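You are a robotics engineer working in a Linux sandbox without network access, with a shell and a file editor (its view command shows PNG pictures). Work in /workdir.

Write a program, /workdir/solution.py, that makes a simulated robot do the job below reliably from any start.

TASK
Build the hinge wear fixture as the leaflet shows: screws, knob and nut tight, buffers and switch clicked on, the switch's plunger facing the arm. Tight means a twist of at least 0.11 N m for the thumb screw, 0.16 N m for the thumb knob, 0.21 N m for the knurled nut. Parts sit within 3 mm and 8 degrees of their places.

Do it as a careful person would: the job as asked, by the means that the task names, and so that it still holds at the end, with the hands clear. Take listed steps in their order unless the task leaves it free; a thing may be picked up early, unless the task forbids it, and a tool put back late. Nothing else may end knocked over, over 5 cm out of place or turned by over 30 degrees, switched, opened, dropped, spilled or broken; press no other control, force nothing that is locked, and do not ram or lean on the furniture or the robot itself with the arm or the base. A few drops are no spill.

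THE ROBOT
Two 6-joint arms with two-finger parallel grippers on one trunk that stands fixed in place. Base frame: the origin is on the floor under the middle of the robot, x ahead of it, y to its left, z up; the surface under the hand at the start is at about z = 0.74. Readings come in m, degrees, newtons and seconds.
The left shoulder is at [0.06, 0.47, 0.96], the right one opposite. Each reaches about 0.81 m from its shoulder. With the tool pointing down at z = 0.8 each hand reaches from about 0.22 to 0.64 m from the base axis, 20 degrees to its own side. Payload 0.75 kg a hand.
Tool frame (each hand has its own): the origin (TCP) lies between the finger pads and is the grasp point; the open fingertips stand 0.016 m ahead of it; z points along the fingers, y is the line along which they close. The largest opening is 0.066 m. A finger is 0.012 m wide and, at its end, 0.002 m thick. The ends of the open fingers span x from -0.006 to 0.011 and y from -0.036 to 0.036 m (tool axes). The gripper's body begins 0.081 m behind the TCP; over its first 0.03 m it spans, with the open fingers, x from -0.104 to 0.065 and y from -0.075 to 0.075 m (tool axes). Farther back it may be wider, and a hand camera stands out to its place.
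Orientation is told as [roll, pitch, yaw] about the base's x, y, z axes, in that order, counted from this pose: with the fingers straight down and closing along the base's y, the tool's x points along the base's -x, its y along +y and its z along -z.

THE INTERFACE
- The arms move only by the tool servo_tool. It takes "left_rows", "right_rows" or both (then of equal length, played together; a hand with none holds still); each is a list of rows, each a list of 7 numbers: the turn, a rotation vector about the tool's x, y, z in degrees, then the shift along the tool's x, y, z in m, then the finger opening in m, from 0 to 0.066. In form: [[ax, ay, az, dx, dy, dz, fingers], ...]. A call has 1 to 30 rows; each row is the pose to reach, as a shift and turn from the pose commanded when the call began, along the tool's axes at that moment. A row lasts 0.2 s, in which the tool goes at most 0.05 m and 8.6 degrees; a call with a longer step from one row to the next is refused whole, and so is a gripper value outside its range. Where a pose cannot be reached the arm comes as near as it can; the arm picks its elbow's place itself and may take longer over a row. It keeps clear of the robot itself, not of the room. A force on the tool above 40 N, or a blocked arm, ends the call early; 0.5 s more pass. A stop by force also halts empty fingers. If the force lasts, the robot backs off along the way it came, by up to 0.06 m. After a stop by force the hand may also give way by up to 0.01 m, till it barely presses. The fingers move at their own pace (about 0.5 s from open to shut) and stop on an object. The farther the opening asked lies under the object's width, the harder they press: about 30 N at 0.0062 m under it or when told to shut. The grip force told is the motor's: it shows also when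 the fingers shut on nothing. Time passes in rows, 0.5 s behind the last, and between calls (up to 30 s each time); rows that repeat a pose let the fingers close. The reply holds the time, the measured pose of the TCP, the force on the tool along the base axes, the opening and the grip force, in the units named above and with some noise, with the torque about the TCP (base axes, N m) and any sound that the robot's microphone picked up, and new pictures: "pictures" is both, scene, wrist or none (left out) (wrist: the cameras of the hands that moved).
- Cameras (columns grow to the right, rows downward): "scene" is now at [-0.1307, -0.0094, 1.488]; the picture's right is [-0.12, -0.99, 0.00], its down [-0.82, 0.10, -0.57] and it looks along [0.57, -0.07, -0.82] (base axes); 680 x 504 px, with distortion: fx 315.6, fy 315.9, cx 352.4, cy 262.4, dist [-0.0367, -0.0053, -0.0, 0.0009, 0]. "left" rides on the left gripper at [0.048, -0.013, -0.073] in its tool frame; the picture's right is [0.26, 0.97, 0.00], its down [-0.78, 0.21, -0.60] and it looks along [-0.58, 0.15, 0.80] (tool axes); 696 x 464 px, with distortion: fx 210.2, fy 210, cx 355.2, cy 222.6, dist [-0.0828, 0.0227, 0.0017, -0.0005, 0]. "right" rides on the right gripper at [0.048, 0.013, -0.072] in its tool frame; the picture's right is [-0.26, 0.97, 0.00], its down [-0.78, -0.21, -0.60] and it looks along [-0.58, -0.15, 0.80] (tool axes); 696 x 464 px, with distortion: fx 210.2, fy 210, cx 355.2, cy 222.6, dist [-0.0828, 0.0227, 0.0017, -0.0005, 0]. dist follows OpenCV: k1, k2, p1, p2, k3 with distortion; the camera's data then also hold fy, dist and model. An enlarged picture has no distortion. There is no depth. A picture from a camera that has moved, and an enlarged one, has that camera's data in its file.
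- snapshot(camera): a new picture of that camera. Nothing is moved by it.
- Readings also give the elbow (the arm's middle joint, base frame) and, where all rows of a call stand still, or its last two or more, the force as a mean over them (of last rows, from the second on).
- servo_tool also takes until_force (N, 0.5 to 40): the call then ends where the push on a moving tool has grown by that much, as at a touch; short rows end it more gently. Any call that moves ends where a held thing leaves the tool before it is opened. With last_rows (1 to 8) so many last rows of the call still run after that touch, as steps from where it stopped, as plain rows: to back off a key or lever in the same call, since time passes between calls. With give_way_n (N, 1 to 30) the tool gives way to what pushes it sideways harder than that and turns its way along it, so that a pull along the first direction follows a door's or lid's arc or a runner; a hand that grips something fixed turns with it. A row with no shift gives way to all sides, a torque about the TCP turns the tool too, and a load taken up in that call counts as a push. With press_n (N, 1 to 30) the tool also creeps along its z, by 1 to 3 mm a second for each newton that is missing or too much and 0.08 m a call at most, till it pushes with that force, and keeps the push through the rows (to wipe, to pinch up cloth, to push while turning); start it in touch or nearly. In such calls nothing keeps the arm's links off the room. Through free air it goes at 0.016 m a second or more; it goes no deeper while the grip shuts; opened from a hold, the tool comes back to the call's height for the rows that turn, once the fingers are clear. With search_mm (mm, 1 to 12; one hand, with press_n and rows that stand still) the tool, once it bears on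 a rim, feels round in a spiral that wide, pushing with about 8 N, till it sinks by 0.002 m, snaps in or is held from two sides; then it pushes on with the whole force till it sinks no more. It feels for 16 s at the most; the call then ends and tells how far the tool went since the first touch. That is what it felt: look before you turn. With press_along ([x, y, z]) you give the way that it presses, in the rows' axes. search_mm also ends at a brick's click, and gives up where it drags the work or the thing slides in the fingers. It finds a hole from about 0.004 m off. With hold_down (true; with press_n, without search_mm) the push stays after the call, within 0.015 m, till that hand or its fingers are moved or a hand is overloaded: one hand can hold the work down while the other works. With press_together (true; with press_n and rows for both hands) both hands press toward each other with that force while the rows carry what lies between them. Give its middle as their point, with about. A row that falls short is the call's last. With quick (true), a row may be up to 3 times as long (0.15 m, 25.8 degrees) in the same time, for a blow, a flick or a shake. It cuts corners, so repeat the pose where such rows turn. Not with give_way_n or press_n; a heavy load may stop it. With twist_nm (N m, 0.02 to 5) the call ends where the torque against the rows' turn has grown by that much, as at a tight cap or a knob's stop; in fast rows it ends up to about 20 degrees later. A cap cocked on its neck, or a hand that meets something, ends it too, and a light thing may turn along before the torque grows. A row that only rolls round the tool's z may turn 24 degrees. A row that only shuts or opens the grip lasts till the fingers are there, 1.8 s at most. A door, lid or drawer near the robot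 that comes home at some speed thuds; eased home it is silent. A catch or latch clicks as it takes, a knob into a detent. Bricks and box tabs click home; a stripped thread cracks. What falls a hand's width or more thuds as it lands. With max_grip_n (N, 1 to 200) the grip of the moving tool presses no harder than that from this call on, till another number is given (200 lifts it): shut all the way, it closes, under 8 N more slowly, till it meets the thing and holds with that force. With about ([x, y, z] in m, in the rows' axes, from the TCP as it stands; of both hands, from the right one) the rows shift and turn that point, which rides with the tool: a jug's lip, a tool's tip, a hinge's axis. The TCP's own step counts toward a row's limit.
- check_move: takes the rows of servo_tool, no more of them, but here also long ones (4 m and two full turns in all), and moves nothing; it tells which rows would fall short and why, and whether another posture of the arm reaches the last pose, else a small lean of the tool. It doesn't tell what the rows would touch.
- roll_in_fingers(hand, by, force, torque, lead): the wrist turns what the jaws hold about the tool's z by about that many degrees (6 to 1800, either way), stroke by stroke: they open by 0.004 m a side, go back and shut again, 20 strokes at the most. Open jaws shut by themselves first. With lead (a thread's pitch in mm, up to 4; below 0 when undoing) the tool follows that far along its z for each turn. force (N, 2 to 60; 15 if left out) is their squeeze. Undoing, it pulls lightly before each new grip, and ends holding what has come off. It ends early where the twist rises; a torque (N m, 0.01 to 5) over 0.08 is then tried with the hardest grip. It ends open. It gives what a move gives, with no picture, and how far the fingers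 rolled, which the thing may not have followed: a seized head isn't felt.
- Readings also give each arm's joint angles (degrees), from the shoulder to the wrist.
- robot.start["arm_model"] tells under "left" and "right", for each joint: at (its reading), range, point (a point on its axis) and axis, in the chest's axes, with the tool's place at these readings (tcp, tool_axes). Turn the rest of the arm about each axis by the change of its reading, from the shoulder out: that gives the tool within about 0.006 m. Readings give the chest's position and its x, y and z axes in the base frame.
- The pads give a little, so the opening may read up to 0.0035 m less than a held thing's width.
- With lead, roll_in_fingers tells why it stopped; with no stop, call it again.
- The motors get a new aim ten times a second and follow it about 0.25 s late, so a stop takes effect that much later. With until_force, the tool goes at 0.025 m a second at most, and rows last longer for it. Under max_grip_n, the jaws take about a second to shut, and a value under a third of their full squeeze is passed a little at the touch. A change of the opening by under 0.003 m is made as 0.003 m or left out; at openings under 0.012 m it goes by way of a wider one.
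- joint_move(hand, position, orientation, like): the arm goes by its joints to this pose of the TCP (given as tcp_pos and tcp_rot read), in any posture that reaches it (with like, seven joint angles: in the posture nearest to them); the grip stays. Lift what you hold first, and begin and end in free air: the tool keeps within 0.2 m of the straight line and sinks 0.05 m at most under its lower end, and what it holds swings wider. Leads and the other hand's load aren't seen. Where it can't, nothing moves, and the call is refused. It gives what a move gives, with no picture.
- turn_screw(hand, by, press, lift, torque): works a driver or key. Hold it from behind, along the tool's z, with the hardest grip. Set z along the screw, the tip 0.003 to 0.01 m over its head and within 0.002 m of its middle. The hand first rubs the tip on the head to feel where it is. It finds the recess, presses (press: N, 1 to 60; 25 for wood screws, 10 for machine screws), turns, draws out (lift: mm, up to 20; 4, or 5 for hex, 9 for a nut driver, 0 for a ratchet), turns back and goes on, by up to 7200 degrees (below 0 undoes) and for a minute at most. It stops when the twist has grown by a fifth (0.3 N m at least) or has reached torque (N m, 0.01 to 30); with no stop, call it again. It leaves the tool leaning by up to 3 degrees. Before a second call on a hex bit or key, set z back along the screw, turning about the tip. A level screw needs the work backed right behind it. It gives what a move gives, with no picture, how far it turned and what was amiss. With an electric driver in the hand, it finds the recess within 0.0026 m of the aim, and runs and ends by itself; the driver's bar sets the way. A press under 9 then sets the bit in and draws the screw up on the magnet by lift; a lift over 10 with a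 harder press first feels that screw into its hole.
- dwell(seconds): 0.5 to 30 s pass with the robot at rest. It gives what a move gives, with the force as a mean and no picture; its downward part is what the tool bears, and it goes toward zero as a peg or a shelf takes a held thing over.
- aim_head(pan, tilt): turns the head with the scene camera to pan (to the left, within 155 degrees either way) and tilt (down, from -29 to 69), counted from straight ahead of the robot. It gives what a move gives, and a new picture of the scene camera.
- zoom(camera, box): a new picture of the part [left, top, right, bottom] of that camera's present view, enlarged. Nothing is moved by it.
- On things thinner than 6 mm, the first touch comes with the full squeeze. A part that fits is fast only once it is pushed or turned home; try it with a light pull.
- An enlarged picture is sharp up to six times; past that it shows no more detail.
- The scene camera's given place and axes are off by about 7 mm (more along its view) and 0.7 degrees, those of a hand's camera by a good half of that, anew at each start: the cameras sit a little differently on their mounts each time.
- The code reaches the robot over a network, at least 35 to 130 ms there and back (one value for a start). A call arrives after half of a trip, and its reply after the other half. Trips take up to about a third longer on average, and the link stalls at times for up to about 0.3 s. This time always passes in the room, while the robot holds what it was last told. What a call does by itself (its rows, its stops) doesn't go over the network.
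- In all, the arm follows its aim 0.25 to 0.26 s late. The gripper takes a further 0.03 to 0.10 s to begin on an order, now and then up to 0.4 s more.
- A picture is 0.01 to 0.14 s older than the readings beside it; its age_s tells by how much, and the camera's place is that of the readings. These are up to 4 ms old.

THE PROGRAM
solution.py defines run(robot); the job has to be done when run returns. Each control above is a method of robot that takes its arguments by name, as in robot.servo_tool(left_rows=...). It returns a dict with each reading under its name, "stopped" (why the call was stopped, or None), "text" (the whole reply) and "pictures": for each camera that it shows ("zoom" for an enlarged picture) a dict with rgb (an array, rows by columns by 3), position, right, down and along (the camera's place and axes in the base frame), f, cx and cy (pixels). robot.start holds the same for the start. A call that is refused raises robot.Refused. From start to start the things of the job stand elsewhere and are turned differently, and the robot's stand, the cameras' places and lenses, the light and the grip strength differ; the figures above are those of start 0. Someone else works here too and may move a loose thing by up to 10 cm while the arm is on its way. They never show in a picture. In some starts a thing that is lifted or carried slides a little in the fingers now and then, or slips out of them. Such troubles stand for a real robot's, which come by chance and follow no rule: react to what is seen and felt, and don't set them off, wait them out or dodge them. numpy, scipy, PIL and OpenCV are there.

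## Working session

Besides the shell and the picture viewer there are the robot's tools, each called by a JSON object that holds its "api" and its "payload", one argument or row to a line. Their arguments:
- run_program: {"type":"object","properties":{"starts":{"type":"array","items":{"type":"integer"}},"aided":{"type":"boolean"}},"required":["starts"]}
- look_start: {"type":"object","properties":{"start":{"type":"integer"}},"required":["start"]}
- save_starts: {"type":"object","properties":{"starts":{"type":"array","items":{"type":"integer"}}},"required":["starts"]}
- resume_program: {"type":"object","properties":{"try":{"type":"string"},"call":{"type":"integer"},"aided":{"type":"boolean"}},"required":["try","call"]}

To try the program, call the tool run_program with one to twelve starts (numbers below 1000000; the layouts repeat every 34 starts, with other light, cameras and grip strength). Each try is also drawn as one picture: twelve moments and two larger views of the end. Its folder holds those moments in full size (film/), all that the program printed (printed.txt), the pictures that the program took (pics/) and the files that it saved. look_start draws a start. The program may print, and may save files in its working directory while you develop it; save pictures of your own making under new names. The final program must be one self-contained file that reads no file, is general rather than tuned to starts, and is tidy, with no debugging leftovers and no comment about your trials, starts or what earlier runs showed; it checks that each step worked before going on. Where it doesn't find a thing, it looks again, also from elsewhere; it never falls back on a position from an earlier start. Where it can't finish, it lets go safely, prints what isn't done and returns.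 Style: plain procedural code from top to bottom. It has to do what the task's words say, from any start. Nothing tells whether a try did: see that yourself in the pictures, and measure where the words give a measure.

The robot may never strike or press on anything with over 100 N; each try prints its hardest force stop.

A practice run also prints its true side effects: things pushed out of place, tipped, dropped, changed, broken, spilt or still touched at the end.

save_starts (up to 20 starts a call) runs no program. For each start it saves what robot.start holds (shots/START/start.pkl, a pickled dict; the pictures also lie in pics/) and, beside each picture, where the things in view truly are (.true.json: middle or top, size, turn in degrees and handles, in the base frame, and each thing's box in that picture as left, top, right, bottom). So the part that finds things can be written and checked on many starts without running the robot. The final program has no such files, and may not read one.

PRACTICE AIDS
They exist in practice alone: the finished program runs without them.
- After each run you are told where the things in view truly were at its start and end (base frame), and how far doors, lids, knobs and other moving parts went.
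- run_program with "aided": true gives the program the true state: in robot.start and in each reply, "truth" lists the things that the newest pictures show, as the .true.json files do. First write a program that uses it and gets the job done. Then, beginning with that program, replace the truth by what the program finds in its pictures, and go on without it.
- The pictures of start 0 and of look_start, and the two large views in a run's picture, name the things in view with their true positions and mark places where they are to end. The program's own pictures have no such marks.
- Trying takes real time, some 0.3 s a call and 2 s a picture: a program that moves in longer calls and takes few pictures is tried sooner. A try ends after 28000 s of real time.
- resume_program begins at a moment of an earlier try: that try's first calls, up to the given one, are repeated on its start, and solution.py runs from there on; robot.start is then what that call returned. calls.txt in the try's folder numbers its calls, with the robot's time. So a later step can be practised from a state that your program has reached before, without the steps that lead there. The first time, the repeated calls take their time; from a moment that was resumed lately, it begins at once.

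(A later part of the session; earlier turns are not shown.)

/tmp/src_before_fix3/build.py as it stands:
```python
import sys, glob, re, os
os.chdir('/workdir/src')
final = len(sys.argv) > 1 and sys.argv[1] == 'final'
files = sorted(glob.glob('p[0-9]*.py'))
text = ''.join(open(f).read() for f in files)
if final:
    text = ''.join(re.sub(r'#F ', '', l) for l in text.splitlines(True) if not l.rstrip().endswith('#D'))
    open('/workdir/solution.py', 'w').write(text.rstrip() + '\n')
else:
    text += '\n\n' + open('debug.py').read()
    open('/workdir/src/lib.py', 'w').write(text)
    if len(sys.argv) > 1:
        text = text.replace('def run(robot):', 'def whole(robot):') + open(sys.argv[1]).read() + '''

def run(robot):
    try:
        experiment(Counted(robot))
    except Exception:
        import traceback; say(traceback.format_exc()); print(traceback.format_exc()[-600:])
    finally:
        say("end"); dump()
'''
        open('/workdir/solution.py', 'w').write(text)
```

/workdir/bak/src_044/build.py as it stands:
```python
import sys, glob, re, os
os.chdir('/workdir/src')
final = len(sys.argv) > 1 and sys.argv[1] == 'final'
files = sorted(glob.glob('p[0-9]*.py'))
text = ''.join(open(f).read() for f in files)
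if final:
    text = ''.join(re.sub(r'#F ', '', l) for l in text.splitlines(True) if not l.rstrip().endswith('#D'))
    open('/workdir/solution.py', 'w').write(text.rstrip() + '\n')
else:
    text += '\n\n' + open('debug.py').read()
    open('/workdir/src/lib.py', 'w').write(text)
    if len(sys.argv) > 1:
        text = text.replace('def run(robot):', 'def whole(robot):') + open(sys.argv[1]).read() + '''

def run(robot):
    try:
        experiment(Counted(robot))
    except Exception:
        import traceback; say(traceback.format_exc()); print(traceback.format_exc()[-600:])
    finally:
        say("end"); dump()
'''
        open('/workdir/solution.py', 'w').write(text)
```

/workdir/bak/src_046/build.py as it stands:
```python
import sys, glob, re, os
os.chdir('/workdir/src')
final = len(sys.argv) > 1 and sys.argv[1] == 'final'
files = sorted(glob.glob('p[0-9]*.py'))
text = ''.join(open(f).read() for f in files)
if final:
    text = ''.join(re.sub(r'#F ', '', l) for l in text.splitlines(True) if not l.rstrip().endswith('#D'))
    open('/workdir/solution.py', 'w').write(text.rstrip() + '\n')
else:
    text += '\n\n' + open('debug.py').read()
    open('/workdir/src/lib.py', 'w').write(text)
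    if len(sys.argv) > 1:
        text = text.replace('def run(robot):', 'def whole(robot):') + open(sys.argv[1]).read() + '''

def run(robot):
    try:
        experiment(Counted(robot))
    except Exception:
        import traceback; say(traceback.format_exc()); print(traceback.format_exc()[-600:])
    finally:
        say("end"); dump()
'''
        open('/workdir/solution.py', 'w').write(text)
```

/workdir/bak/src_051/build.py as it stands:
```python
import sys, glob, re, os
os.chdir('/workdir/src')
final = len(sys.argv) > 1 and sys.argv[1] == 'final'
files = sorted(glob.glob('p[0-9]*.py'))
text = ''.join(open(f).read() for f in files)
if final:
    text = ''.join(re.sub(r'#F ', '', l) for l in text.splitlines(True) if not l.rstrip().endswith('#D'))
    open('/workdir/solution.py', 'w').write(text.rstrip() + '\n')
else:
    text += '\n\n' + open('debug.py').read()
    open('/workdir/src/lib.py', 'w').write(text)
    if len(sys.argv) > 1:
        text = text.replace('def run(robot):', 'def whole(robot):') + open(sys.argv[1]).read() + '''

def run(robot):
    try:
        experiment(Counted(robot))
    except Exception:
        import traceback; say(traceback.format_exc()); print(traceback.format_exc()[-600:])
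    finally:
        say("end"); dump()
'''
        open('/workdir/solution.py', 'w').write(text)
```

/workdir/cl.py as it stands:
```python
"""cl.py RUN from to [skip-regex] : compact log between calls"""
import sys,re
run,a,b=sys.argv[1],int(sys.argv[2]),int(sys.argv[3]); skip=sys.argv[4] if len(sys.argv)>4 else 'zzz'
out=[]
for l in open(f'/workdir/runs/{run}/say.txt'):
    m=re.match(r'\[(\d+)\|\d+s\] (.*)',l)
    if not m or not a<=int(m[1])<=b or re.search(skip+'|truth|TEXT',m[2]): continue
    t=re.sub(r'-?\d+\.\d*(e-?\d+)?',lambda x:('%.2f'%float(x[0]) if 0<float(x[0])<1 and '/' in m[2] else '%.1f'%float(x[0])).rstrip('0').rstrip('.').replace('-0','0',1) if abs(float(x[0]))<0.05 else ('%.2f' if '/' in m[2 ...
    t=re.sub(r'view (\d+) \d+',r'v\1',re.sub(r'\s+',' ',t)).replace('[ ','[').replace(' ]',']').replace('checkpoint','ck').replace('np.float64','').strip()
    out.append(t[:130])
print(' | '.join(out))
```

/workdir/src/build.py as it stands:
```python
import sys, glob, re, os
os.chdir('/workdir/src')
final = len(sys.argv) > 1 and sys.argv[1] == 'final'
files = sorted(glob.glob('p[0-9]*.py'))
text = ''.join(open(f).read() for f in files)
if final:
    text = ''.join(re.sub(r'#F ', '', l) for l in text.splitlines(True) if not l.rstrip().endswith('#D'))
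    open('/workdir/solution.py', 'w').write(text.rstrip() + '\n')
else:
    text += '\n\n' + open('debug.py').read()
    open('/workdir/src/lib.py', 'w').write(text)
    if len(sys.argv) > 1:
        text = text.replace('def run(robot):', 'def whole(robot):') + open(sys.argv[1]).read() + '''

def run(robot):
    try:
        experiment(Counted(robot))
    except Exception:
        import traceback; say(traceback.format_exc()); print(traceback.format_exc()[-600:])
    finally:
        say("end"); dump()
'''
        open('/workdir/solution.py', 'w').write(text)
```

```bash
cd /workdir; python cl.py 051_start70 1335 1400; echo; echo ----; python cl.py 051_start76 745 835
```

```text
v192 check first buffer 0.79/199 | check first buffer [0 0 0 0.1 0.1 1.9] | ck put first buffer 1335 | v193 spot first buffer 0.85/194 | spot [-0.1 -0.5 2.0] [-0.1 -0.2 0] at [450.9 -98.9 68.0] 0 | settle [-1.4 -2.4 -2.8] | settle [0.9 0.6 0.5] | settle [0.7 0.3 -0.4] | settle [-0.6 -0.8 -0.6] | settle [-0.2 0.7 1.4] | press 4 [-0.3 0.3 1.9] [2.2, 2.5, 9.3] False | press 8 [-0.3 0.2 1.7] [5.4, 5.4, 13.3] False | press 12 [-0.7 0.1 1.0] [-3.1, -1.5, 15.3] True | v194 seat fixture 0.95/199 | fixture [-0.3 0 0.2] [-0.1 0 -0.1] | v195 check first buffer 0.86/173 | check first buffer [0 0.1 0.1 0.1 0.1 0.7] | ck mounted first buffer 1356 | route second buffer right final tilt 0 0 grip [0 0 11.0] costs [0 0.7 0] | v196 spot second buffer 0.77/170 | spot [-0.8 0.5 -1.3] [0 0 0] at [452.0 -312.6 9.6] 0 | v197 spot second buffer 0.76/178 | spot [-0.2 -0.2 -2.7] [177.8 28.3 0] at [451.9 -312.9 6.9] 180.0 | STOPPED stopped in row 12 (right hand): the force on the tool passed its limit at 40 N (the readings are from after the stop); the | SETBACK stopped in row 12 (right hand): the force on the tool passed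 its limit at 40 N (the readings are from after the stop); the | ck setback 1366 | view 198 table; missing [] weak [] odd [] | goal [0 0 -90.0 400.0 30.0 0] 0 now [0 0 -91.4 404.8 30.4 0] 0 | route second buffer right final tilt 0 0 grip [0 0 11.0] costs [0 0.7 0] | v199 spot second buffer 0.81/152 | spot [-1.3 0.8 -1.3] [0 0 0] at [456.1 -330.9 9.6] 0 | v200 spot second buffer 0.83/225 | spot [0.1 0.1 0.3] [0 0 0] at [456.3 -330.8 9.8] 0 | settle [-0.8 0.2 0.1] | v201 hold second buffer 0.94/139 | hold gap 21.0 turn [-0.3 0.1 0.1] shift [0.6 -0.1 0] | ck fetched second buffer 1390 | lookout 10 40 from vertical 15.0 cost 4.5 | v202 hold second buffer 0.88/139 | hold gap 21.0 turn [0 0.1 0.1] shift [0 0 -0.1] | v203 seat fixture 0.96/173 | fixture [-0.3 0.6 0.5] [-0.1 0.2 0.1] | v204 seat fixture 0.92/211 | base [0 0.2 0.4] strain 0.5 | settle [0.4 -0.4 -0.5] | down 6.8 [-0.1 -0.5 6.7] [0.3, 1.9, 3.0] | down -1.2 [0.4 0.2 1.2] [1.1, 1.1, 9.1]

----
down 75 [-0.8 -0.8 76.3] [5.2, -8.7, 3.1] | down 67 [0.8 -1.3 66.3] [6.6, -10.6, 2.6] | down 59 [0.9 -1.3 62.7] [1.6, -2.1, 3.5] | down 51 [1.1 -1.9 59.2] [4.9, -7.6, 11.8] | down 54.2 [0.9 -0.9 57.2] [11.0, -16.7, 1.6] | down 46.2 [1.0 -1.4 52.0] [2.2, -3.5, 3.7] | down 47.0 [0.9 -1.3 54.2] [13.2, -20.3, 1.1] | down 49.2 [0.8 -1.0 54.8] [7.7, -11.8, 4.5] | down 49.8 [0.5 -1.1 54.4] [2.0, -1.1, -3.2] | down 49.4 [-0.3 -0.2 58.2] [13.6, -21.2, -0.6] | down 53.2 [-0.5 -0.1 56.6] [14.4, -21.9, 1.4] | down 45.2 [-0.4 -0.2 51.2] [-4.7, 6.2, 3.1] | down 46.2 [-0.2 0.1 54.2] [-1.9, 2.9, 4.1] | down 49.2 [-0.4 0.1 55.3] [11.3, -16.5, -1.6] | down 50.3 [0.1 0.2 54.5] [-5.4, 7.8, 1.2] | lookout 20 70 from vertical 29.0 cost 8.0 | v96 hold thrust washer 0.91/255 | hold gap 23.1 turn [-2.3 -8.0 1.2] shift [-0.4 -0.1 -1.1] | v97 seat fixture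 0.98/244 | fixture [-1.1 0 -0.1] [0 0 -0.1] | v98 seat bracket 0.78/292 | base [-0.8 1.3 1.2] strain 2.4 | SETBACK a place is out of reach | ck setback 773 | touch down [0.9 1.5 0.4] | view 99 table; missing [] weak [] odd [] | goal [0 0 90.0 400.0 20.0 0] 0.1 now [0 0 91.2 402.7 25.3 0] 0.5 | route thrust washer left final tilt 15.0 15.0 grip [0 0 7.0] costs [1.8 10.4 0] | v100 spot thrust washer 0.96/320 | spot [0.9 0.4 -1.4] [0 0 0] at [442.2 429.5 16.2] 0 | v101 spot thrust washer 0.93/281 | spot [-0.3 -0.2 0.4] [0 0 0] at [441.9 429.3 16.7] 0 | settle [-0.2 -0.1 -0.7] | v102 hold thrust washer 0.91/264 | hold gap 24.8 turn [0.1 -1.0 -0.1] shift [-0.4 0.1 -0.2] | ck fetched thrust washer 804 | lookout 0 40 from vertical 30.0 cost 4.6 | v103 hold thrust washer 0.88/259 | hold gap 24.5 turn [-0.1 -0.2 0] shift [-0.2 0.1 0.3] | v104 seat fixture 0.99/224 | fixture [-0.4 0.5 0.2] [0 0 0.1] | v105 seat bracket 0.75/452 | base [-0.6 1.1 1.6] strain 2.2 | settle [-0.9 0.5 0.8] | settle [0.1 0.4 -3.7] | settle [1.3 -0.2 2.9] | settle [0.1 -0.8 1.2] | settle [-0.3 0.2 2.0] | down 75 [0.2 0.2 76.3] [1.2, 0.1, 6.2] | down 67 [0.9 -0.7 68.5] [1.6, -2.1, 4.1] | down 59 [1.0 -0.7 59.2] [0.9, -1.7, 6.1] | down 51 [1.1 -0.9 51.4] [10.5, -16.9, -3.7] | down 43 [1.2 -1.0 44.7] [-2.4, 5.0, 3.5] | down 35 [1.0 -0.7 34.8] [-5.7, 9.0, 2.4] | down 27 [1.2 -0.7 27.9] [2.2, -3.5, 4.3] | down 19 [0.8 -0.8 17.2] [2.9, -3.9, 4.2] | down 11 [1.0 -0.8 12.6] [1.4, -2.1, 3.9] | down 3 [1.0 -0.6 4.0] [-0.3, 1.9, 2.9] | down -4 [1.1 -0.9 -1.6] [0.7, -1.3, 6.1] | ck on thrust washer 833
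```

```bash
cd /workdir/src; python build.py final; cat ../solution.py | sed -n 1,620p
```

```text
"""Builds the hinge wear fixture.

Lengths are in mm and angles in degrees. Poses are 4 x 4 matrices in the base frame, with z counted
from the table top. Things are found by fitting the outlines of their shapes to the pictures.
"""
from contextlib import suppress
from itertools import product
from types import SimpleNamespace as Record

import cv2
import numpy as np
from scipy.spatial import ConvexHull
from scipy.spatial.transform import Rotation

TABLE_HEIGHT = 740.0
HANDS = ("left", "right")
state = Record()


class Trouble(Exception):
    """A step did not work."""


class Blocked(Trouble):
    """An arm has met something."""


# ---------------------------------------------------------------------------------------- poses

def shift(x=0.0, y=0.0, z=0.0):
    x, y, z = np.broadcast_arrays(x, y, z)
    T = np.tile(np.eye(4), x.shape + (1, 1))
    T[..., 0, 3], T[..., 1, 3], T[..., 2, 3] = x, y, z
    return T


def turn(axis, angle):
    angle = np.radians(angle)
    i, j = {"x": (1, 2), "y": (2, 0), "z": (0, 1)}[axis]
    T = np.tile(np.eye(4), np.shape(angle) + (1, 1))
    T[..., i, i] = T[..., j, j] = np.cos(angle)
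    T[..., j, i], T[..., i, j] = np.sin(angle), -np.sin(angle)
    return T


def pose(R, position):
    T = shift(*position)
    T[:3, :3] = R
    return T


inverse = np.linalg.inv
length = np.linalg.norm


def moved(T, points):
    return np.asarray(points, float) @ T[:3, :3].T + T[:3, 3]


def from_twist(x):
    """The pose of a rotation vector and a shift."""
    return pose(Rotation.from_rotvec(x[:3], degrees=True).as_matrix(), x[3:])


def to_twist(T):
    return np.concatenate([Rotation.from_matrix(T[..., :3, :3]).as_rotvec(degrees=True), T[..., :3, 3]], -1)


def angle_between(a, b):
    return np.degrees(np.arctan2(length(np.cross(a, b), axis=-1), np.sum(a * b, -1)))


def lean(T):
    return angle_between(T[..., :3, 2], np.array([0, 0, 1.0]))


def heading(v):
    return np.degrees(np.arctan2(v[..., 1], v[..., 0]))


def wrapped(angle):
    return (angle + 180) % 360 - 180


def aligning(a, b):
    """The smallest rotation that takes the direction a to b."""
    axis = np.cross(a, b) + [1e-9, 0, 0]
    return from_twist(np.r_[axis / length(axis) * angle_between(a, b), 0, 0, 0])


# --------------------------------------------------------------------------------------- shapes

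PIN_WIDTH = 8


def solid(points, seen=True, opaque=True):
    """A convex piece of a shape."""
    points = np.asarray(points, float)
    hull = ConvexHull(points)
    faces = hull.equations
    edges = [(corners[k - 1], corners[k - 2], f, others[k])
             for f, (corners, others) in enumerate(zip(hull.simplices, hull.neighbors)) for k in range(3)
             if others[k] > f and faces[f, :3] @ faces[others[k], :3] < 1 - 1e-9]
    return Record(points=points, middle=points.mean(0), faces=faces, edges=np.array(edges), seen=seen,
                  opaque=opaque, planes=np.unique(faces.round(6), axis=0))


def mark(points, facing=1):
    """A closed line on a face that looks up or down, such as the rim of a hole."""
    return Record(points=points, middle=points.mean(0), planes=None, facing=facing, seen=True, opaque=False)


def box(x0, x1, y0, y1, z0, z1, bevel=0):
    if bevel:
        c = bevel
        return (box(x0, x1, y0 + c, y1 - c, z0 + c, z1 - c) + box(x0 + c, x1 - c, y0, y1, z0 + c, z1 - c)
                + box(x0 + c, x1 - c, y0 + c, y1 - c, z0, z1))
    return [(x, y, z) for x in (x0, x1) for y in (y0, y1) for z in (z0, z1)]


def circle(r, z, x=0, y=0):
    a = np.arange(32) * np.pi / 16
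    return np.c_[x + r * np.cos(a), y + r * np.sin(a), np.full(32, z)]


def cylinder(r, z0, z1, bevel=0, x=0, y=0):
    rings = [(r - bevel, z0), (r, z0 + bevel), (r, z1 - bevel), (r - bevel, z1)] if bevel else [(r, z0), (r, z1)]
    return np.vstack([circle(a, z, x, y) for a, z in rings])


def corners(shape):
    return np.vstack([piece.points for piece in shape])


def ring_shape(r, low, high, bore, hub=0):
    """A ring, perhaps on a narrower hub that goes down to z = 0."""
    shape = [solid(cylinder(r, low, high)), mark(circle(r, high)), mark(circle(bore, high)), mark(circle(r, low), -1)]
    if hub:
        return shape + [solid(cylinder(hub, 0.3, low + 0.5)), mark(circle(hub, 0.3), -1), mark(circle(bore, 0.3), -1)]
    return shape + [mark(circle(bore, low), -1)]


def rectangle(x0, x1, y, z, facing=1):
    return mark(np.array([(x0, -y, z), (x1, -y, z), (x1, y, z), (x0, y, z)], float), facing)


def finger_shape(opening):
    shape = []
    for side in (1, -1):
        g = opening / 2
        neck = [(-16.2, g + 3.9, -25), (16.3, g + 3.9, -25), (-16.2, g + 14, -25), (16.3, g + 20, -25)]
        shape.append(solid(np.array(box(-1.9, 8.1, g, g + 1.65, 15.7, 15.7) + neck) * [1, side, 1]))
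    return shape


def filled(low, high, step):
    """Points that fill the space between two rectangles, each given as x0, x1, y0, y1, z."""
    def spread(a, b, size):
        return np.linspace(a, b, int(abs(size) / step) + 2)
    return np.array([(x, y, z) for x0, x1, y0, y1, z in spread(low, high, high[4] - low[4])
                     for x in spread(x0, x1, x1 - x0) for y in spread(y0, y1, y1 - y0)])


def grip_at(point, width, flaw=0, spins=(0,), roll=0):
    """A place to grip a thing: the pads' middle, the width there, the cost of mounting it so, the turns about z."""
    return Record(point=np.array(point, float), width=width, flaw=flaw, turns=turn("x", roll) @ turn("z", spins))


def make_thing(name, colours, shape, grips=(), is_round=False, even=False, spare_grips=()):
    """A thing of the job. The first colour is that of its first piece, the last one that of the others.

    An even thing has two like ends. The spare grips are for when it does not lie level.
    """
    solids = [piece for piece in shape if piece.planes is not None]
    bounds = [(piece.points.min(0), piece.points.max(0)) for piece in solids]
    cloud = np.vstack([filled([a[0], b[0], a[1], b[1], a[2]], [a[0], b[0], a[1], b[1], b[2]], 12) for a, b in bounds])
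    return Record(name=name, colours=colours.split(), shape=shape, solids=solids, grips=grips, spare_grips=spare_grips,
                  width=grips[0].width if grips else 0, round=is_round, even=even, stands="screw" not in name,
                  cloud=cloud, middle=(cloud.min(0) + cloud.max(0)) / 2, height=cloud[:, 2].max(),
                  T=None, base=None, guesses=[], sought_at=[])


def round_grips(width, heights):
    return [grip_at((0, 0, z), width, 5 * k) for k, z in enumerate(heights)]


def make_ring(name, colour, r, height, grip_heights, bore=4.55, hub=0, hub_height=0):
    shape = ring_shape(r, hub_height + 0.3, height - 0.3, bore, hub)
    ring = make_thing(name, colour, shape, round_grips(2 * r, grip_heights), True, even=not hub)
    ring.height = height
    return ring


def make_things():
    fixture = [solid(box(-155, 155, -75, 75, 1.7, 16.2, 2.8)),
               solid(box(-140.8, -53.2, -30.8, 30.8, 16, 42.5), opaque=False),
               solid(box(-140, -54, -30, 30, 16, 39.4), seen=False),
               solid(box(-3.3, 43.3, 37.7, 66.3, 16, 54.9)),
               solid(box(73.2, 97, -24.5, 24.5, 16, 61.6)),
               solid(box(-85, 46, -60.5, -52, 16, 16.2), seen=False, opaque=False)]  # the lettering
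    bracket = [solid(box(-62, 18, -27, 27, 0, 5, 0.5)), solid(cylinder(4, 4.5, 85, 1)), rectangle(-61.5, 17.5, 26.5, 5)]
    for side in (1, -1):
        fixture += [solid(box(73.2, 97, 19.8 * side, 25 * side, 61.6, 69)),
                    solid(cylinder(7.85, 15, 55.2, 0.8, 128.1, 50 * side)),
                    solid(cylinder(3.85, 54, 67, 1, 128.1, 50 * side)), mark(circle(3, 39.5, -123, 20 * side))]
        bracket.append(mark(circle(3.8, 5, -48, 20 * side)))
    rack = [solid(box(-25, 195, -25, 75, 0, 8)), solid(cylinder(10.7, 7.5, 21, 0, 0, 50)), mark(circle(7.3, 21, 0, 50))]
    for x in (0, 60):
        rack.append(solid(box(x - 5.4, x + 5.4, -17.6, 17.6, 7.5, 16)))
    for x in (120, 170):
        rack += [solid(cylinder(5, 7.5, 25, 0, x)), mark(circle(3.4, 25, x))]
    door_arm = [solid(box(-20, 190, -17, 17, 0, 12)), solid(cylinder(4, 11.5, 65, 1, 160)), mark(circle(7.4, 12)),
                mark(circle(7.4, 0), -1), rectangle(-20, 190, 17, 12), rectangle(-20, 190, 17, 0, -1)]
    screw = [solid(cylinder(10, 12.9, 28, 1.45)), solid(cylinder(2.8, 0, 13.5, 1.2)), solid(cylinder(5.5, 12, 13.5)),
             mark(circle(8.5, 28)), mark(circle(5.5, 12), -1)]
    switch = [solid(box(-20, 20, -11, 11, 0, 27, 1.2)),
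              solid(moved(shift(z=18) @ turn("x", 90), cylinder(5, 10, 21, 0.8)))]
    buffer = [solid(np.vstack([cylinder(11, 0, 18.7), circle(8.05, 21.7)])), mark(circle(8.05, 21.7)),
              mark(circle(4, 0), -1)]
    switch_grips = [grip_at((0, 2, 19), 40, 0, (90, 270))]
    switch_grips += [grip_at((x, 0, 23), 22, 2, (0, 180)) for x in (-14.5, 14.5)]
    stud_grip = grip_at((160, 0, 50), PIN_WIDTH, np.inf, [*range(45, 136, 15), *range(225, 316, 15)])
    bar_grips = [grip_at((x, 0, 6), width, np.inf, (0, 180), roll)
                 for x in (65, 90, 115) for width, roll in ((34, 0), (12, 90))]
    things = [make_thing("fixture", "navy grey", fixture), make_thing("rack", "wood", rack),
              make_thing("bracket", "brass/glare grey", bracket, [grip_at((0, 0, 55), PIN_WIDTH, 0, range(0, 360, 15))]),
              make_thing("door arm", "grey grey", door_arm, [grip_at((90, 0, 9.5), 34, 0, [180]), stud_grip],
                         spare_grips=bar_grips),
              make_thing("switch", "green grey", switch, switch_grips),
              make_ring("black disc", "black", 28, 12, [9], 4.8), make_ring("silver disc", "grey", 23, 12, [9], 4.8),
              make_ring("gold disc", "gold/brass/glare", 18, 12, [9], 4.8),
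              make_ring("knob", "blue", 16.2, 16, (12, 7), 4.3, 9, 5.6),
              make_ring("nut", "black", 14.2, 16, (12, 7), 4.3, 8, 5.6),
              make_ring("bearing", "yellow/gold/glare", 14, 14, [9.5]), make_ring("sleeve", "red", 9, 20, [10])]
    for which in ("first", "second"):
        things += [make_thing(which + " screw", "purple grey", screw, round_grips(19, (22, 17)), True),
                   make_thing(which + " buffer", "orange", buffer, round_grips(22, [11]), True)]
    things += [make_ring("thrust washer", "copper/wood", 13, 4, (3, 7)), make_ring("top washer", "grey", 11, 4, (3, 7)),
               make_ring("bush", "grey", 12, 18.6, (17, 10), hub=7, hub_height=10.7)]
    return {thing.name: thing for thing in things}
# --------------------------------------------------------------------------- fitting to pictures

WIDE = (32, 24, 24, 16, 16, 12, 12, 8, 8, 6, 4, 2, 1.2, 1)


def make_view(rgb, T, f, centre):
    """A pinhole picture taken from the pose T."""
    soft = cv2.GaussianBlur(rgb.astype(np.float32), (0, 0), 0.8)
    r, g, b = cv2.split(soft)
    return Record(rgb=rgb, soft=soft, T=T, f=f, centre=np.array(centre, float), blockers=[],
                  layers=np.dstack([(r + g + b) / 3, r - b, 1.2 * g - 0.6 * (r + b)]))


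def told_pose(picture):
    u, _, vt = np.linalg.svd(np.stack([picture["right"], picture["down"], picture["along"]], 1))
    return pose(u @ vt, np.array(picture["position"]) * 1000 - [0, 0, TABLE_HEIGHT])


def project(view, points):
    local = moved(inverse(view.T), points)
    return local[..., :2] / np.maximum(local[..., 2:], 1) * view.f + view.centre


def hidden(shape, eye, points, margin):
    """Which points the shape, grown by the margin, hides from the eye."""
    result = np.zeros(len(points), bool)
    for piece in shape:
        if piece.opaque:
            normals, offsets = piece.planes[:, :3], piece.planes[:, 3] - margin
            a, b = normals @ eye + offsets, points @ normals.T + offsets
            crossing = a / np.where(a == b, 1e-9, a - b)
            enter = np.where(a > 0, np.where(b < 0, crossing, 2), 0).max(1)
            result |= enter < np.where((a <= 0) & (b > 0), crossing, 1).min(1)
    return result


def outline(shape, eye, step):
    """Points on the shape's visible outline, and the outline's outward normals as seen from the eye."""
    found = []
    for piece in shape:
        sight = eye - piece.middle
        if piece.planes is not None and piece.seen:
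            front = piece.faces[:, :3] @ eye + piece.faces[:, 3] > 0
            first, second = piece.edges[front[piece.edges[:, 2]] != front[piece.edges[:, 3]], :2].T
        elif piece.planes is None and sight[2] * piece.facing > 0.2 * length(sight):
            first = np.arange(len(piece.points))
            second = np.roll(first, 1)
        else:
            continue
        a, b = piece.points[first], piece.points[second]
        normals = np.cross(a - eye, b - eye)
        spans = length(normals, axis=1) / length(a - eye, axis=1) / length(b - eye, axis=1)
        normals *= np.sign(normals @ sight)[:, None]
        ends = np.cumsum(spans)
        places = np.arange(step / 2, ends[-1] if len(ends) else 0, step)
        i = np.searchsorted(ends, places)
        found.append(np.c_[b[i] + (a[i] - b[i]) * ((ends[i] - places) / spans[i])[:, None], normals[i]])
    found = np.vstack(found)
    found = found[~hidden(shape, eye, found[:, :3], -0.2)]
    return found[:, :3], found[:, 3:6]


def edge_profiles(view, shape, T, reach):
    """The picture's contrast across the shape's outline, up to reach pixels to either side."""
    M = inverse(view.T) @ T
    points, normals = outline(shape, inverse(M)[:3, 3], (3 if view.f < 800 else 5) / view.f)
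    points = moved(T, points)
    pixels = project(view, points)
    keep = np.all((pixels > 3) & (pixels < np.array(view.rgb.shape[1::-1]) - 4), axis=1)
    for other, where, margin in view.blockers:
        back = inverse(where)
        keep[keep] = ~hidden(other, moved(back, view.T[:3, 3]), moved(back, points[keep]), margin)
    if keep.sum() < 8:
        return None
    points, pixels, normals = points[keep], pixels[keep], (normals[keep] @ M[:3, :3].T)[:, :2]
    normals /= length(normals, axis=1)[:, None]
    across = pixels[:, None] + normals[:, None] * np.arange(-reach - 1, reach + 2)[:, None]
    values = sum(cv2.remap(view.layers, (across + k * normals[:, None, ::-1] * [-1, 1]).astype(np.float32), None,
                           cv2.INTER_LINEAR, borderMode=cv2.BORDER_REPLICATE) for k in (-1.5, 0, 1.5)) / 3
    contrast = length(values[:, 2:] - values[:, :-2], axis=2) / (values[:, :, 0].mean(1)[:, None] + 40)
    local = moved(inverse(view.T), points)
    slopes = np.c_[normals, -(normals * local[:, :2]).sum(1) / local[:, 2]] * view.f / local[:, 2:]
    slopes = slopes @ view.T[:3, :3].T
    return Record(points=points, pixels=pixels, normals=normals, contrast=contrast, slopes=slopes)


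def joint_profiles(views, shape, T, reach):
    parts = [vars(edges) for edges in (edge_profiles(view, shape, T, reach) for view in views) if edges]
    return Record(**{key: np.concatenate([part[key] for part in parts]) for key in parts[0]}) if parts else None


def freedom(centre, turns, shifts, frame=np.eye(4)):
    """The likely errors of a pose: turns about the centre and shifts, along the frame's axes."""
    axes = frame[:3, :3].T
    turns, shifts = axes * np.reshape(turns, (-1, 1)), axes * np.reshape(shifts, (-1, 1))
    return np.vstack([np.c_[turns, np.cross(centre, np.radians(turns))], np.c_[0 * shifts, shifts]])


def fit(view, shape, T, errors, search=0, widths=(6, 3, 1.5, 1), more_views=()):
    """Moves the shape from the pose T, within its likely errors, onto the edges in one view or more.

    The support is the share of its outline that finds an edge, the strain how far it went for its errors.
    """
    def jacobian(edges):
        motions = np.cross(np.radians(errors[None, :, :3]), edges.points[:, None]) + errors[None, :, 3:]
        return np.einsum("nk,njk->nj", edges.slopes, motions)

    def stepped(T, dx):
        x = dx @ errors
        centre = T[:3, 3]
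        goal = centre + x[3:] + np.cross(np.radians(x[:3]), centre)
        return from_twist(np.r_[x[:3], goal]) @ shift(*-centre) @ T

    missed = Record(T=T, support=0.0, strength=0.0, count=0, strain=0.0, spread=errors.T @ errors)
    x, unit = np.zeros(len(errors)), np.eye(len(errors))
    if search:
        edges = edge_profiles(view, shape, T, search)
        if edges is None:
            return missed
        votes = cv2.GaussianBlur(cv2.dilate(np.minimum(edges.contrast, 0.25), np.ones((1, 3))), (7, 1), 1.5)
        steps = np.linspace(-0.7 * search, 0.7 * search, min(2 * search, 41))
        steps = np.stack(np.meshgrid(steps, steps), -1).reshape(-1, 2)
        cells = np.clip(np.rint(steps @ edges.normals.T).astype(int) + search, 0, 2 * search)
        best = steps[votes[np.arange(len(votes)), cells].sum(1).argmax()]
        J = jacobian(edges)
        x = np.linalg.solve(J.T @ J / 50 + unit, J.T @ (edges.normals @ best) / 50)
        T = stepped(T, x)
    for width in widths:
        reach = int(3 * width + 2)
        edges = joint_profiles([view, *more_views], shape, T, reach)
        if edges is None:
            return missed
        a, b, c = edges.contrast[:, :-2], edges.contrast[:, 1:-1], edges.contrast[:, 2:]
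        peak = (b > a) & (b >= c) & (b > 0.04)
        offsets = np.arange(1 - reach, reach) + 0.5 * peak * (a - c) / np.minimum(a - 2 * b + c, -1e-9)
        J, dx = jacobian(edges), 0 * x
        for _ in range(4):
            pull = peak * np.minimum(b, 0.3) * np.exp(-0.5 * ((offsets - (J @ dx)[:, None]) / width) ** 2)
            weights = pull.sum(1) / (pull.sum(1) + 0.05)
            misses = (pull * offsets).sum(1) / (pull.sum(1) + 1e-9)
            weighted = J.T * weights / (4 * width ** 2)
            dx = np.linalg.solve(weighted @ J + unit, weighted @ misses - x)
        x, T = x + dx, stepped(T, dx)
    return Record(T=T, support=np.mean(weights > 0.5), strength=weights.mean(), count=len(weights), strain=length(x),
                  spread=errors.T @ inverse(weighted @ J + unit) @ errors)


def best_fit(fits):
    return max(fits, key=lambda found: found.support)


# ----------------------------------------------------------------------------------------- arms

SHOULDER = {"left": np.array([60, 470, 220.0]), "right": np.array([60, -470, 220.0])}
JOINT_SIGNS = {"left": np.array([-1, 1, 1, -1, 1, -1]), "right": np.ones(6)}
JOINT_AXES = "zyyzyz"
LINKS = [shift(), shift(60, 0, 300), shift(0, 0, 300), shift(), shift(), shift(0, 0, 199.4)]
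UPPER_ARM, FOREARM, HAND_LENGTH = np.hypot(60, 300), 300.0, 199.4
TOOL_DOWN = turn("y", 180)
FULL_OPENING = 66.0
JOINT_GIVE = np.array([0.7, 0.19, 0.175, 1.5, 0.2, 6.6])  # degrees for each N m


def link_poses(hand, q):
    """The poses behind each of the six joints, and the tool's."""
    T, poses = shift(*SHOULDER[hand]), []
    for j in range(6):
        poses.append(T @ turn(JOINT_AXES[j], q[..., j]))
        T = poses[-1] @ LINKS[j]
    return poses + [T]


def forward(hand, q):
    return link_poses(hand, q)[6]


def backward(hand, T):
    """The joint angles for tool poses; NaN where they are out of reach."""
    wrist = T[..., :3, 3] - HAND_LENGTH * T[..., :3, 2] - SHOULDER[hand]
    radius = length(wrist[..., :2], axis=-1)
    bend = (radius ** 2 + wrist[..., 2] ** 2 - UPPER_ARM ** 2 - FOREARM ** 2) / (2 * UPPER_ARM * FOREARM)
    bend = np.arccos(np.where(abs(bend) < 1, bend, np.nan))
    upper = np.arctan2(radius, wrist[..., 2]) - np.arctan2(FOREARM * np.sin(bend), UPPER_ARM + FOREARM * np.cos(bend))
    offset = np.degrees(np.arctan2(60, 300))
    q1, q2, q3 = heading(wrist), np.degrees(upper) - offset, np.degrees(bend) + offset
    R = turn("y", -q2 - q3) @ turn("z", -q1) @ T
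    q5 = np.degrees(np.arccos(np.clip(R[..., 2, 2], -1, 1)))
    return np.stack([q1, q2, q3, heading(R[..., :2, 2]), q5, heading(R[..., 2, :2] * [-1, 1])], -1)


def jacobian(hand, q):
    """The tool's turn and shift for one degree of each joint."""
    poses = link_poses(hand, q)
    axes = np.array([T[:3, "xyz".index(axis)] for T, axis in zip(poses, JOINT_AXES)])
    levers = poses[6][:3, 3] - np.array([T[:3, 3] for T in poses[:6]])
    return np.vstack([axes.T, np.radians(np.cross(axes, levers)).T])


def weight_torques(q):
    """What the arm's own weight loads its joints with, in N m."""
    upper, fore = np.radians(q[..., 1]), np.radians(q[..., 1] + q[..., 2])
    roll, pitch = np.radians(q[..., 3]), np.radians(q[..., 4])
    hand = 0.7 * (np.sin(fore) * np.cos(pitch) + np.cos(fore) * np.sin(pitch) * np.cos(roll))
    elbow = hand + 3.8 * np.sin(fore)
    shoulder = elbow + 20.6 * (0.06 * np.cos(upper) + 0.3 * np.sin(upper))
    wrist = 0.7 * (np.cos(fore) * np.sin(pitch) + np.sin(fore) * np.cos(pitch) * np.cos(roll))
    return np.stack([0 * upper, shoulder, elbow, -0.7 * np.sin(fore) * np.sin(pitch) * np.sin(roll), wrist,
                     0 * upper], -1)


def read_joints(hand, reply):
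    """The joint angles, refined by the finer readings of the tool's and the elbow's place."""
    q = np.array(reply[hand + "_joint angles"])[[0, 1, 3, 4, 5, 6]] * JOINT_SIGNS[hand]
    poses, J = link_poses(hand, q), jacobian(hand, q)
    tool, elbow = (np.array(reply[hand + key]) * 1000 - [0, 0, TABLE_HEIGHT] for key in ("_tcp_pos", "_elbow"))
    R = Rotation.from_euler("xyz", reply[hand + "_tcp_rot"], degrees=True).as_matrix() @ TOOL_DOWN[:3, :3]
    swing = np.radians(np.cross(J[:3].T, poses[2][:3, 3] - SHOULDER[hand])).T * [1, 1, 0, 0, 0, 0]
    A = np.vstack([J[3:] / 0.1, swing / 0.1, J[:3] / 0.04, np.eye(6) / 0.04])
    b = np.r_[(tool - poses[6][:3, 3]) / 0.1, (elbow - poses[2][:3, 3]) / 0.1,
              Rotation.from_matrix(R @ poses[6][:3, :3].T).as_rotvec(degrees=True) / 0.04, np.zeros(6)]
    return q + np.linalg.lstsq(A, b, rcond=None)[0]


def take_readings(reply):
    state.reply = reply
    state.clicked |= any(sound in reply["text"] for sound in ("snap", "click"))
    for hand, arm in state.arms.items():
        arm.q = read_joints(hand, reply)
        arm.gap = reply[hand + "_finger_gap"] * 1000
    return reply


def joint_errors(errors, q):
    return errors[6:12] + errors[12:18] * weight_torques(q)


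def base_error(hand, errors):
    return shift(*SHOULDER[hand]) @ from_twist(errors[:6]) @ shift(*-SHOULDER[hand])


def true_tool(hand, q=None, errors=None):
    """Where the tool really is at the given, else the present, joint readings."""
    arm = state.arms[hand]
    q, errors = arm.q if q is None else q, arm.errors if errors is None else errors
    return base_error(hand, errors) @ forward(hand, q + joint_errors(errors, q))


def joints_for(hand, T):
    """The joint readings at which the tool really is at the poses T."""
    errors = state.arms[hand].errors
    q = backward(hand, inverse(base_error(hand, errors)) @ T)
    return q - joint_errors(errors, q - errors[6:12])


def droop(q):
    """How far the joints come to rest beyond their command, friction aside."""
    return np.array([0, 0.15, 0.115, 0.7, 0.6, 0]) * weight_torques(q)


def friction(q):
    """How far the joints trail their command by friction."""
    return np.array([0.08, 0.3, 0.15, 0.14, 0.16, 0.17]) + np.array([0, 0.07, 0.075, 0, 0, 0]) * abs(weight_torques(q))


def bend(hand, q, force):
    """How far the joints' commands have to lie beyond their place for the tool to push with the force."""
    return JOINT_GIVE * (np.degrees(force) / 1000 @ jacobian(hand, q)[3:])


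def send(commands, openings=None, **options):
    """Plays lists of joint commands, one row each, for one or both hands. Only a twist may stop them."""
    for first in range(0, len(next(iter(commands.values()))), 30):
        rows = {}
        for hand, path in commands.items():
            arm, path = state.arms[hand], np.array(path[first:first + 30])
            steps = to_twist(inverse(forward(hand, arm.command)) @ forward(hand, path)) / [1, 1, 1, 1000, 1000, 1000]
            gaps = openings[first:first + 30] if openings else [arm.opening] * len(path)
            rows[hand + "_rows"] = [step + [gap / 1000] for step, gap in zip(steps.tolist(), gaps)]
        reply = take_readings(state.robot.servo_tool(**rows, **options))
        for hand, path in commands.items():
            state.arms[hand].command = path[first:first + 30][-1]
            state.arms[hand].opening = rows[hand + "_rows"][-1][6] * 1000
        if reply["stopped"] or "out of reach" in reply["text"]:
            for hand in commands:
                anchor(hand)
            if reply["stopped"] and "torque grew" not in reply["stopped"]:
                raise (Trouble if "left the tool" in reply["stopped"] else Blocked)(reply["stopped"])
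            break
    return reply


def spaced(hand, commands, speed):
    """Rows from the present command through the given ones, at that share of the top speed."""
    rows, last = [], state.arms[hand].command
    for q in commands:
        line = np.linspace(last, q, 9)
        T = forward(hand, line)
        steps = to_twist(inverse(T[:-1]) @ T[1:])
        size = 8 * max(length(steps[:, :3], axis=1).max() / 8.2, length(steps[:, 3:], axis=1).max() / 47)
        when_stretched = np.interp(min(last[2], q[2]), (42, 60), (0.3, 0.8))
        rows += list(np.linspace(last, q, int(size / min(speed, when_stretched)) + 2)[1:])
        last = q
    return rows


def aimed(start, goals):
    """Joint commands that bring the joints from start through the goals in spite of droop and friction."""
    goals = np.array(goals)
    ways = np.clip(np.diff(np.vstack([start, goals]), axis=0) / 0.12, -1, 1)
    return goals - droop(goals) + ways * friction(goals)


def travel(hand, goals, speed=0.8):
    """Moves through joint readings."""
    rows = spaced(hand, aimed(state.arms[hand].q, goals), speed)
    send({hand: rows + rows[-1:]})


def relax(hand):
    """Stops pushing."""
    travel(hand, [state.arms[hand].q], 0.3)


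def anchor(hand):
    """Commands the present pose anew, so that the command is known again."""
    arm = state.arms[hand]
    arm.command = arm.q - droop(arm.q)
    T = forward(hand, arm.command)
    angles = Rotation.from_matrix((T @ TOOL_DOWN)[:3, :3]).as_euler("xyz", degrees=True)
    take_readings(state.robot.joint_move(hand=hand, position=((T[:3, 3] + [0, 0, TABLE_HEIGHT]) / 1000).tolist(),
                                         orientation=angles.tolist(), like=list(state.reply[hand + "_joint angles"])))


def set_opening(hand, opening):
    arm = state.arms[hand]
    arm.opening = min(opening, FULL_OPENING)
    send({hand: [arm.command] * 3})


def parking(hand):
    return backward(hand, shift(300, 500 if hand == "left" else -500, 310) @ TOOL_DOWN)


# -------------------------------------------------------------------------------- hand cameras

def camera_pose(hand, q=None, errors=None):
    arm = state.arms[hand]
    errors = arm.errors if errors is None else errors
    return true_tool(hand, q, errors) @ from_twist(errors[18:]) @ arm.mount


def zoomed(camera, bounds, T=None):
    picture = state.robot.zoom(camera=camera, box=[float(x) for x in bounds])["pictures"]["zoom"]
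    return make_view(picture["rgb"], told_pose(picture) if T is None else T, picture["f"],
                     (picture["cx"], picture["cy"]))


def hand_view(hand, points, border):
    """An enlarged picture from the hand's camera around the points, with the fingers marked as in the way."""
    arm = state.arms[hand]
    lens, size = arm.lens, np.array(arm.lens.rgb.shape[1::-1])
    lens.T = camera_pose(hand)
    pixels = project(lens, points)
    low, high = np.clip(pixels.min(0) - border, 0, size), np.clip(pixels.max(0) + border, 0, size)
    half = size / 2 * np.clip(np.max((high - low) / size), 1 / 5, 1)
    middle = np.clip((low + high) / 2, half, size - half)
    view = zoomed(hand, np.r_[middle - half, middle + half], lens.T)
    view.blockers.append((finger_shape(arm.gap) + finger_roots(arm.gap), true_tool(hand), 1.5))
    return view


def finger_roots(opening):
    g = opening / 2
    return [solid(np.array(box(-16, 18, g + 3, g + 21, -25, -25) + box(-27, 27, g, g + 30, -81, -48)) * [1, side, 1])
            for side in (1, -1)]


def start_up(robot):
    state.robot, state.arms, state.things, state.clicked = robot, {}, make_things(), False
    state.fixture, state.scene_error = state.things["fixture"], np.eye(4)
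```

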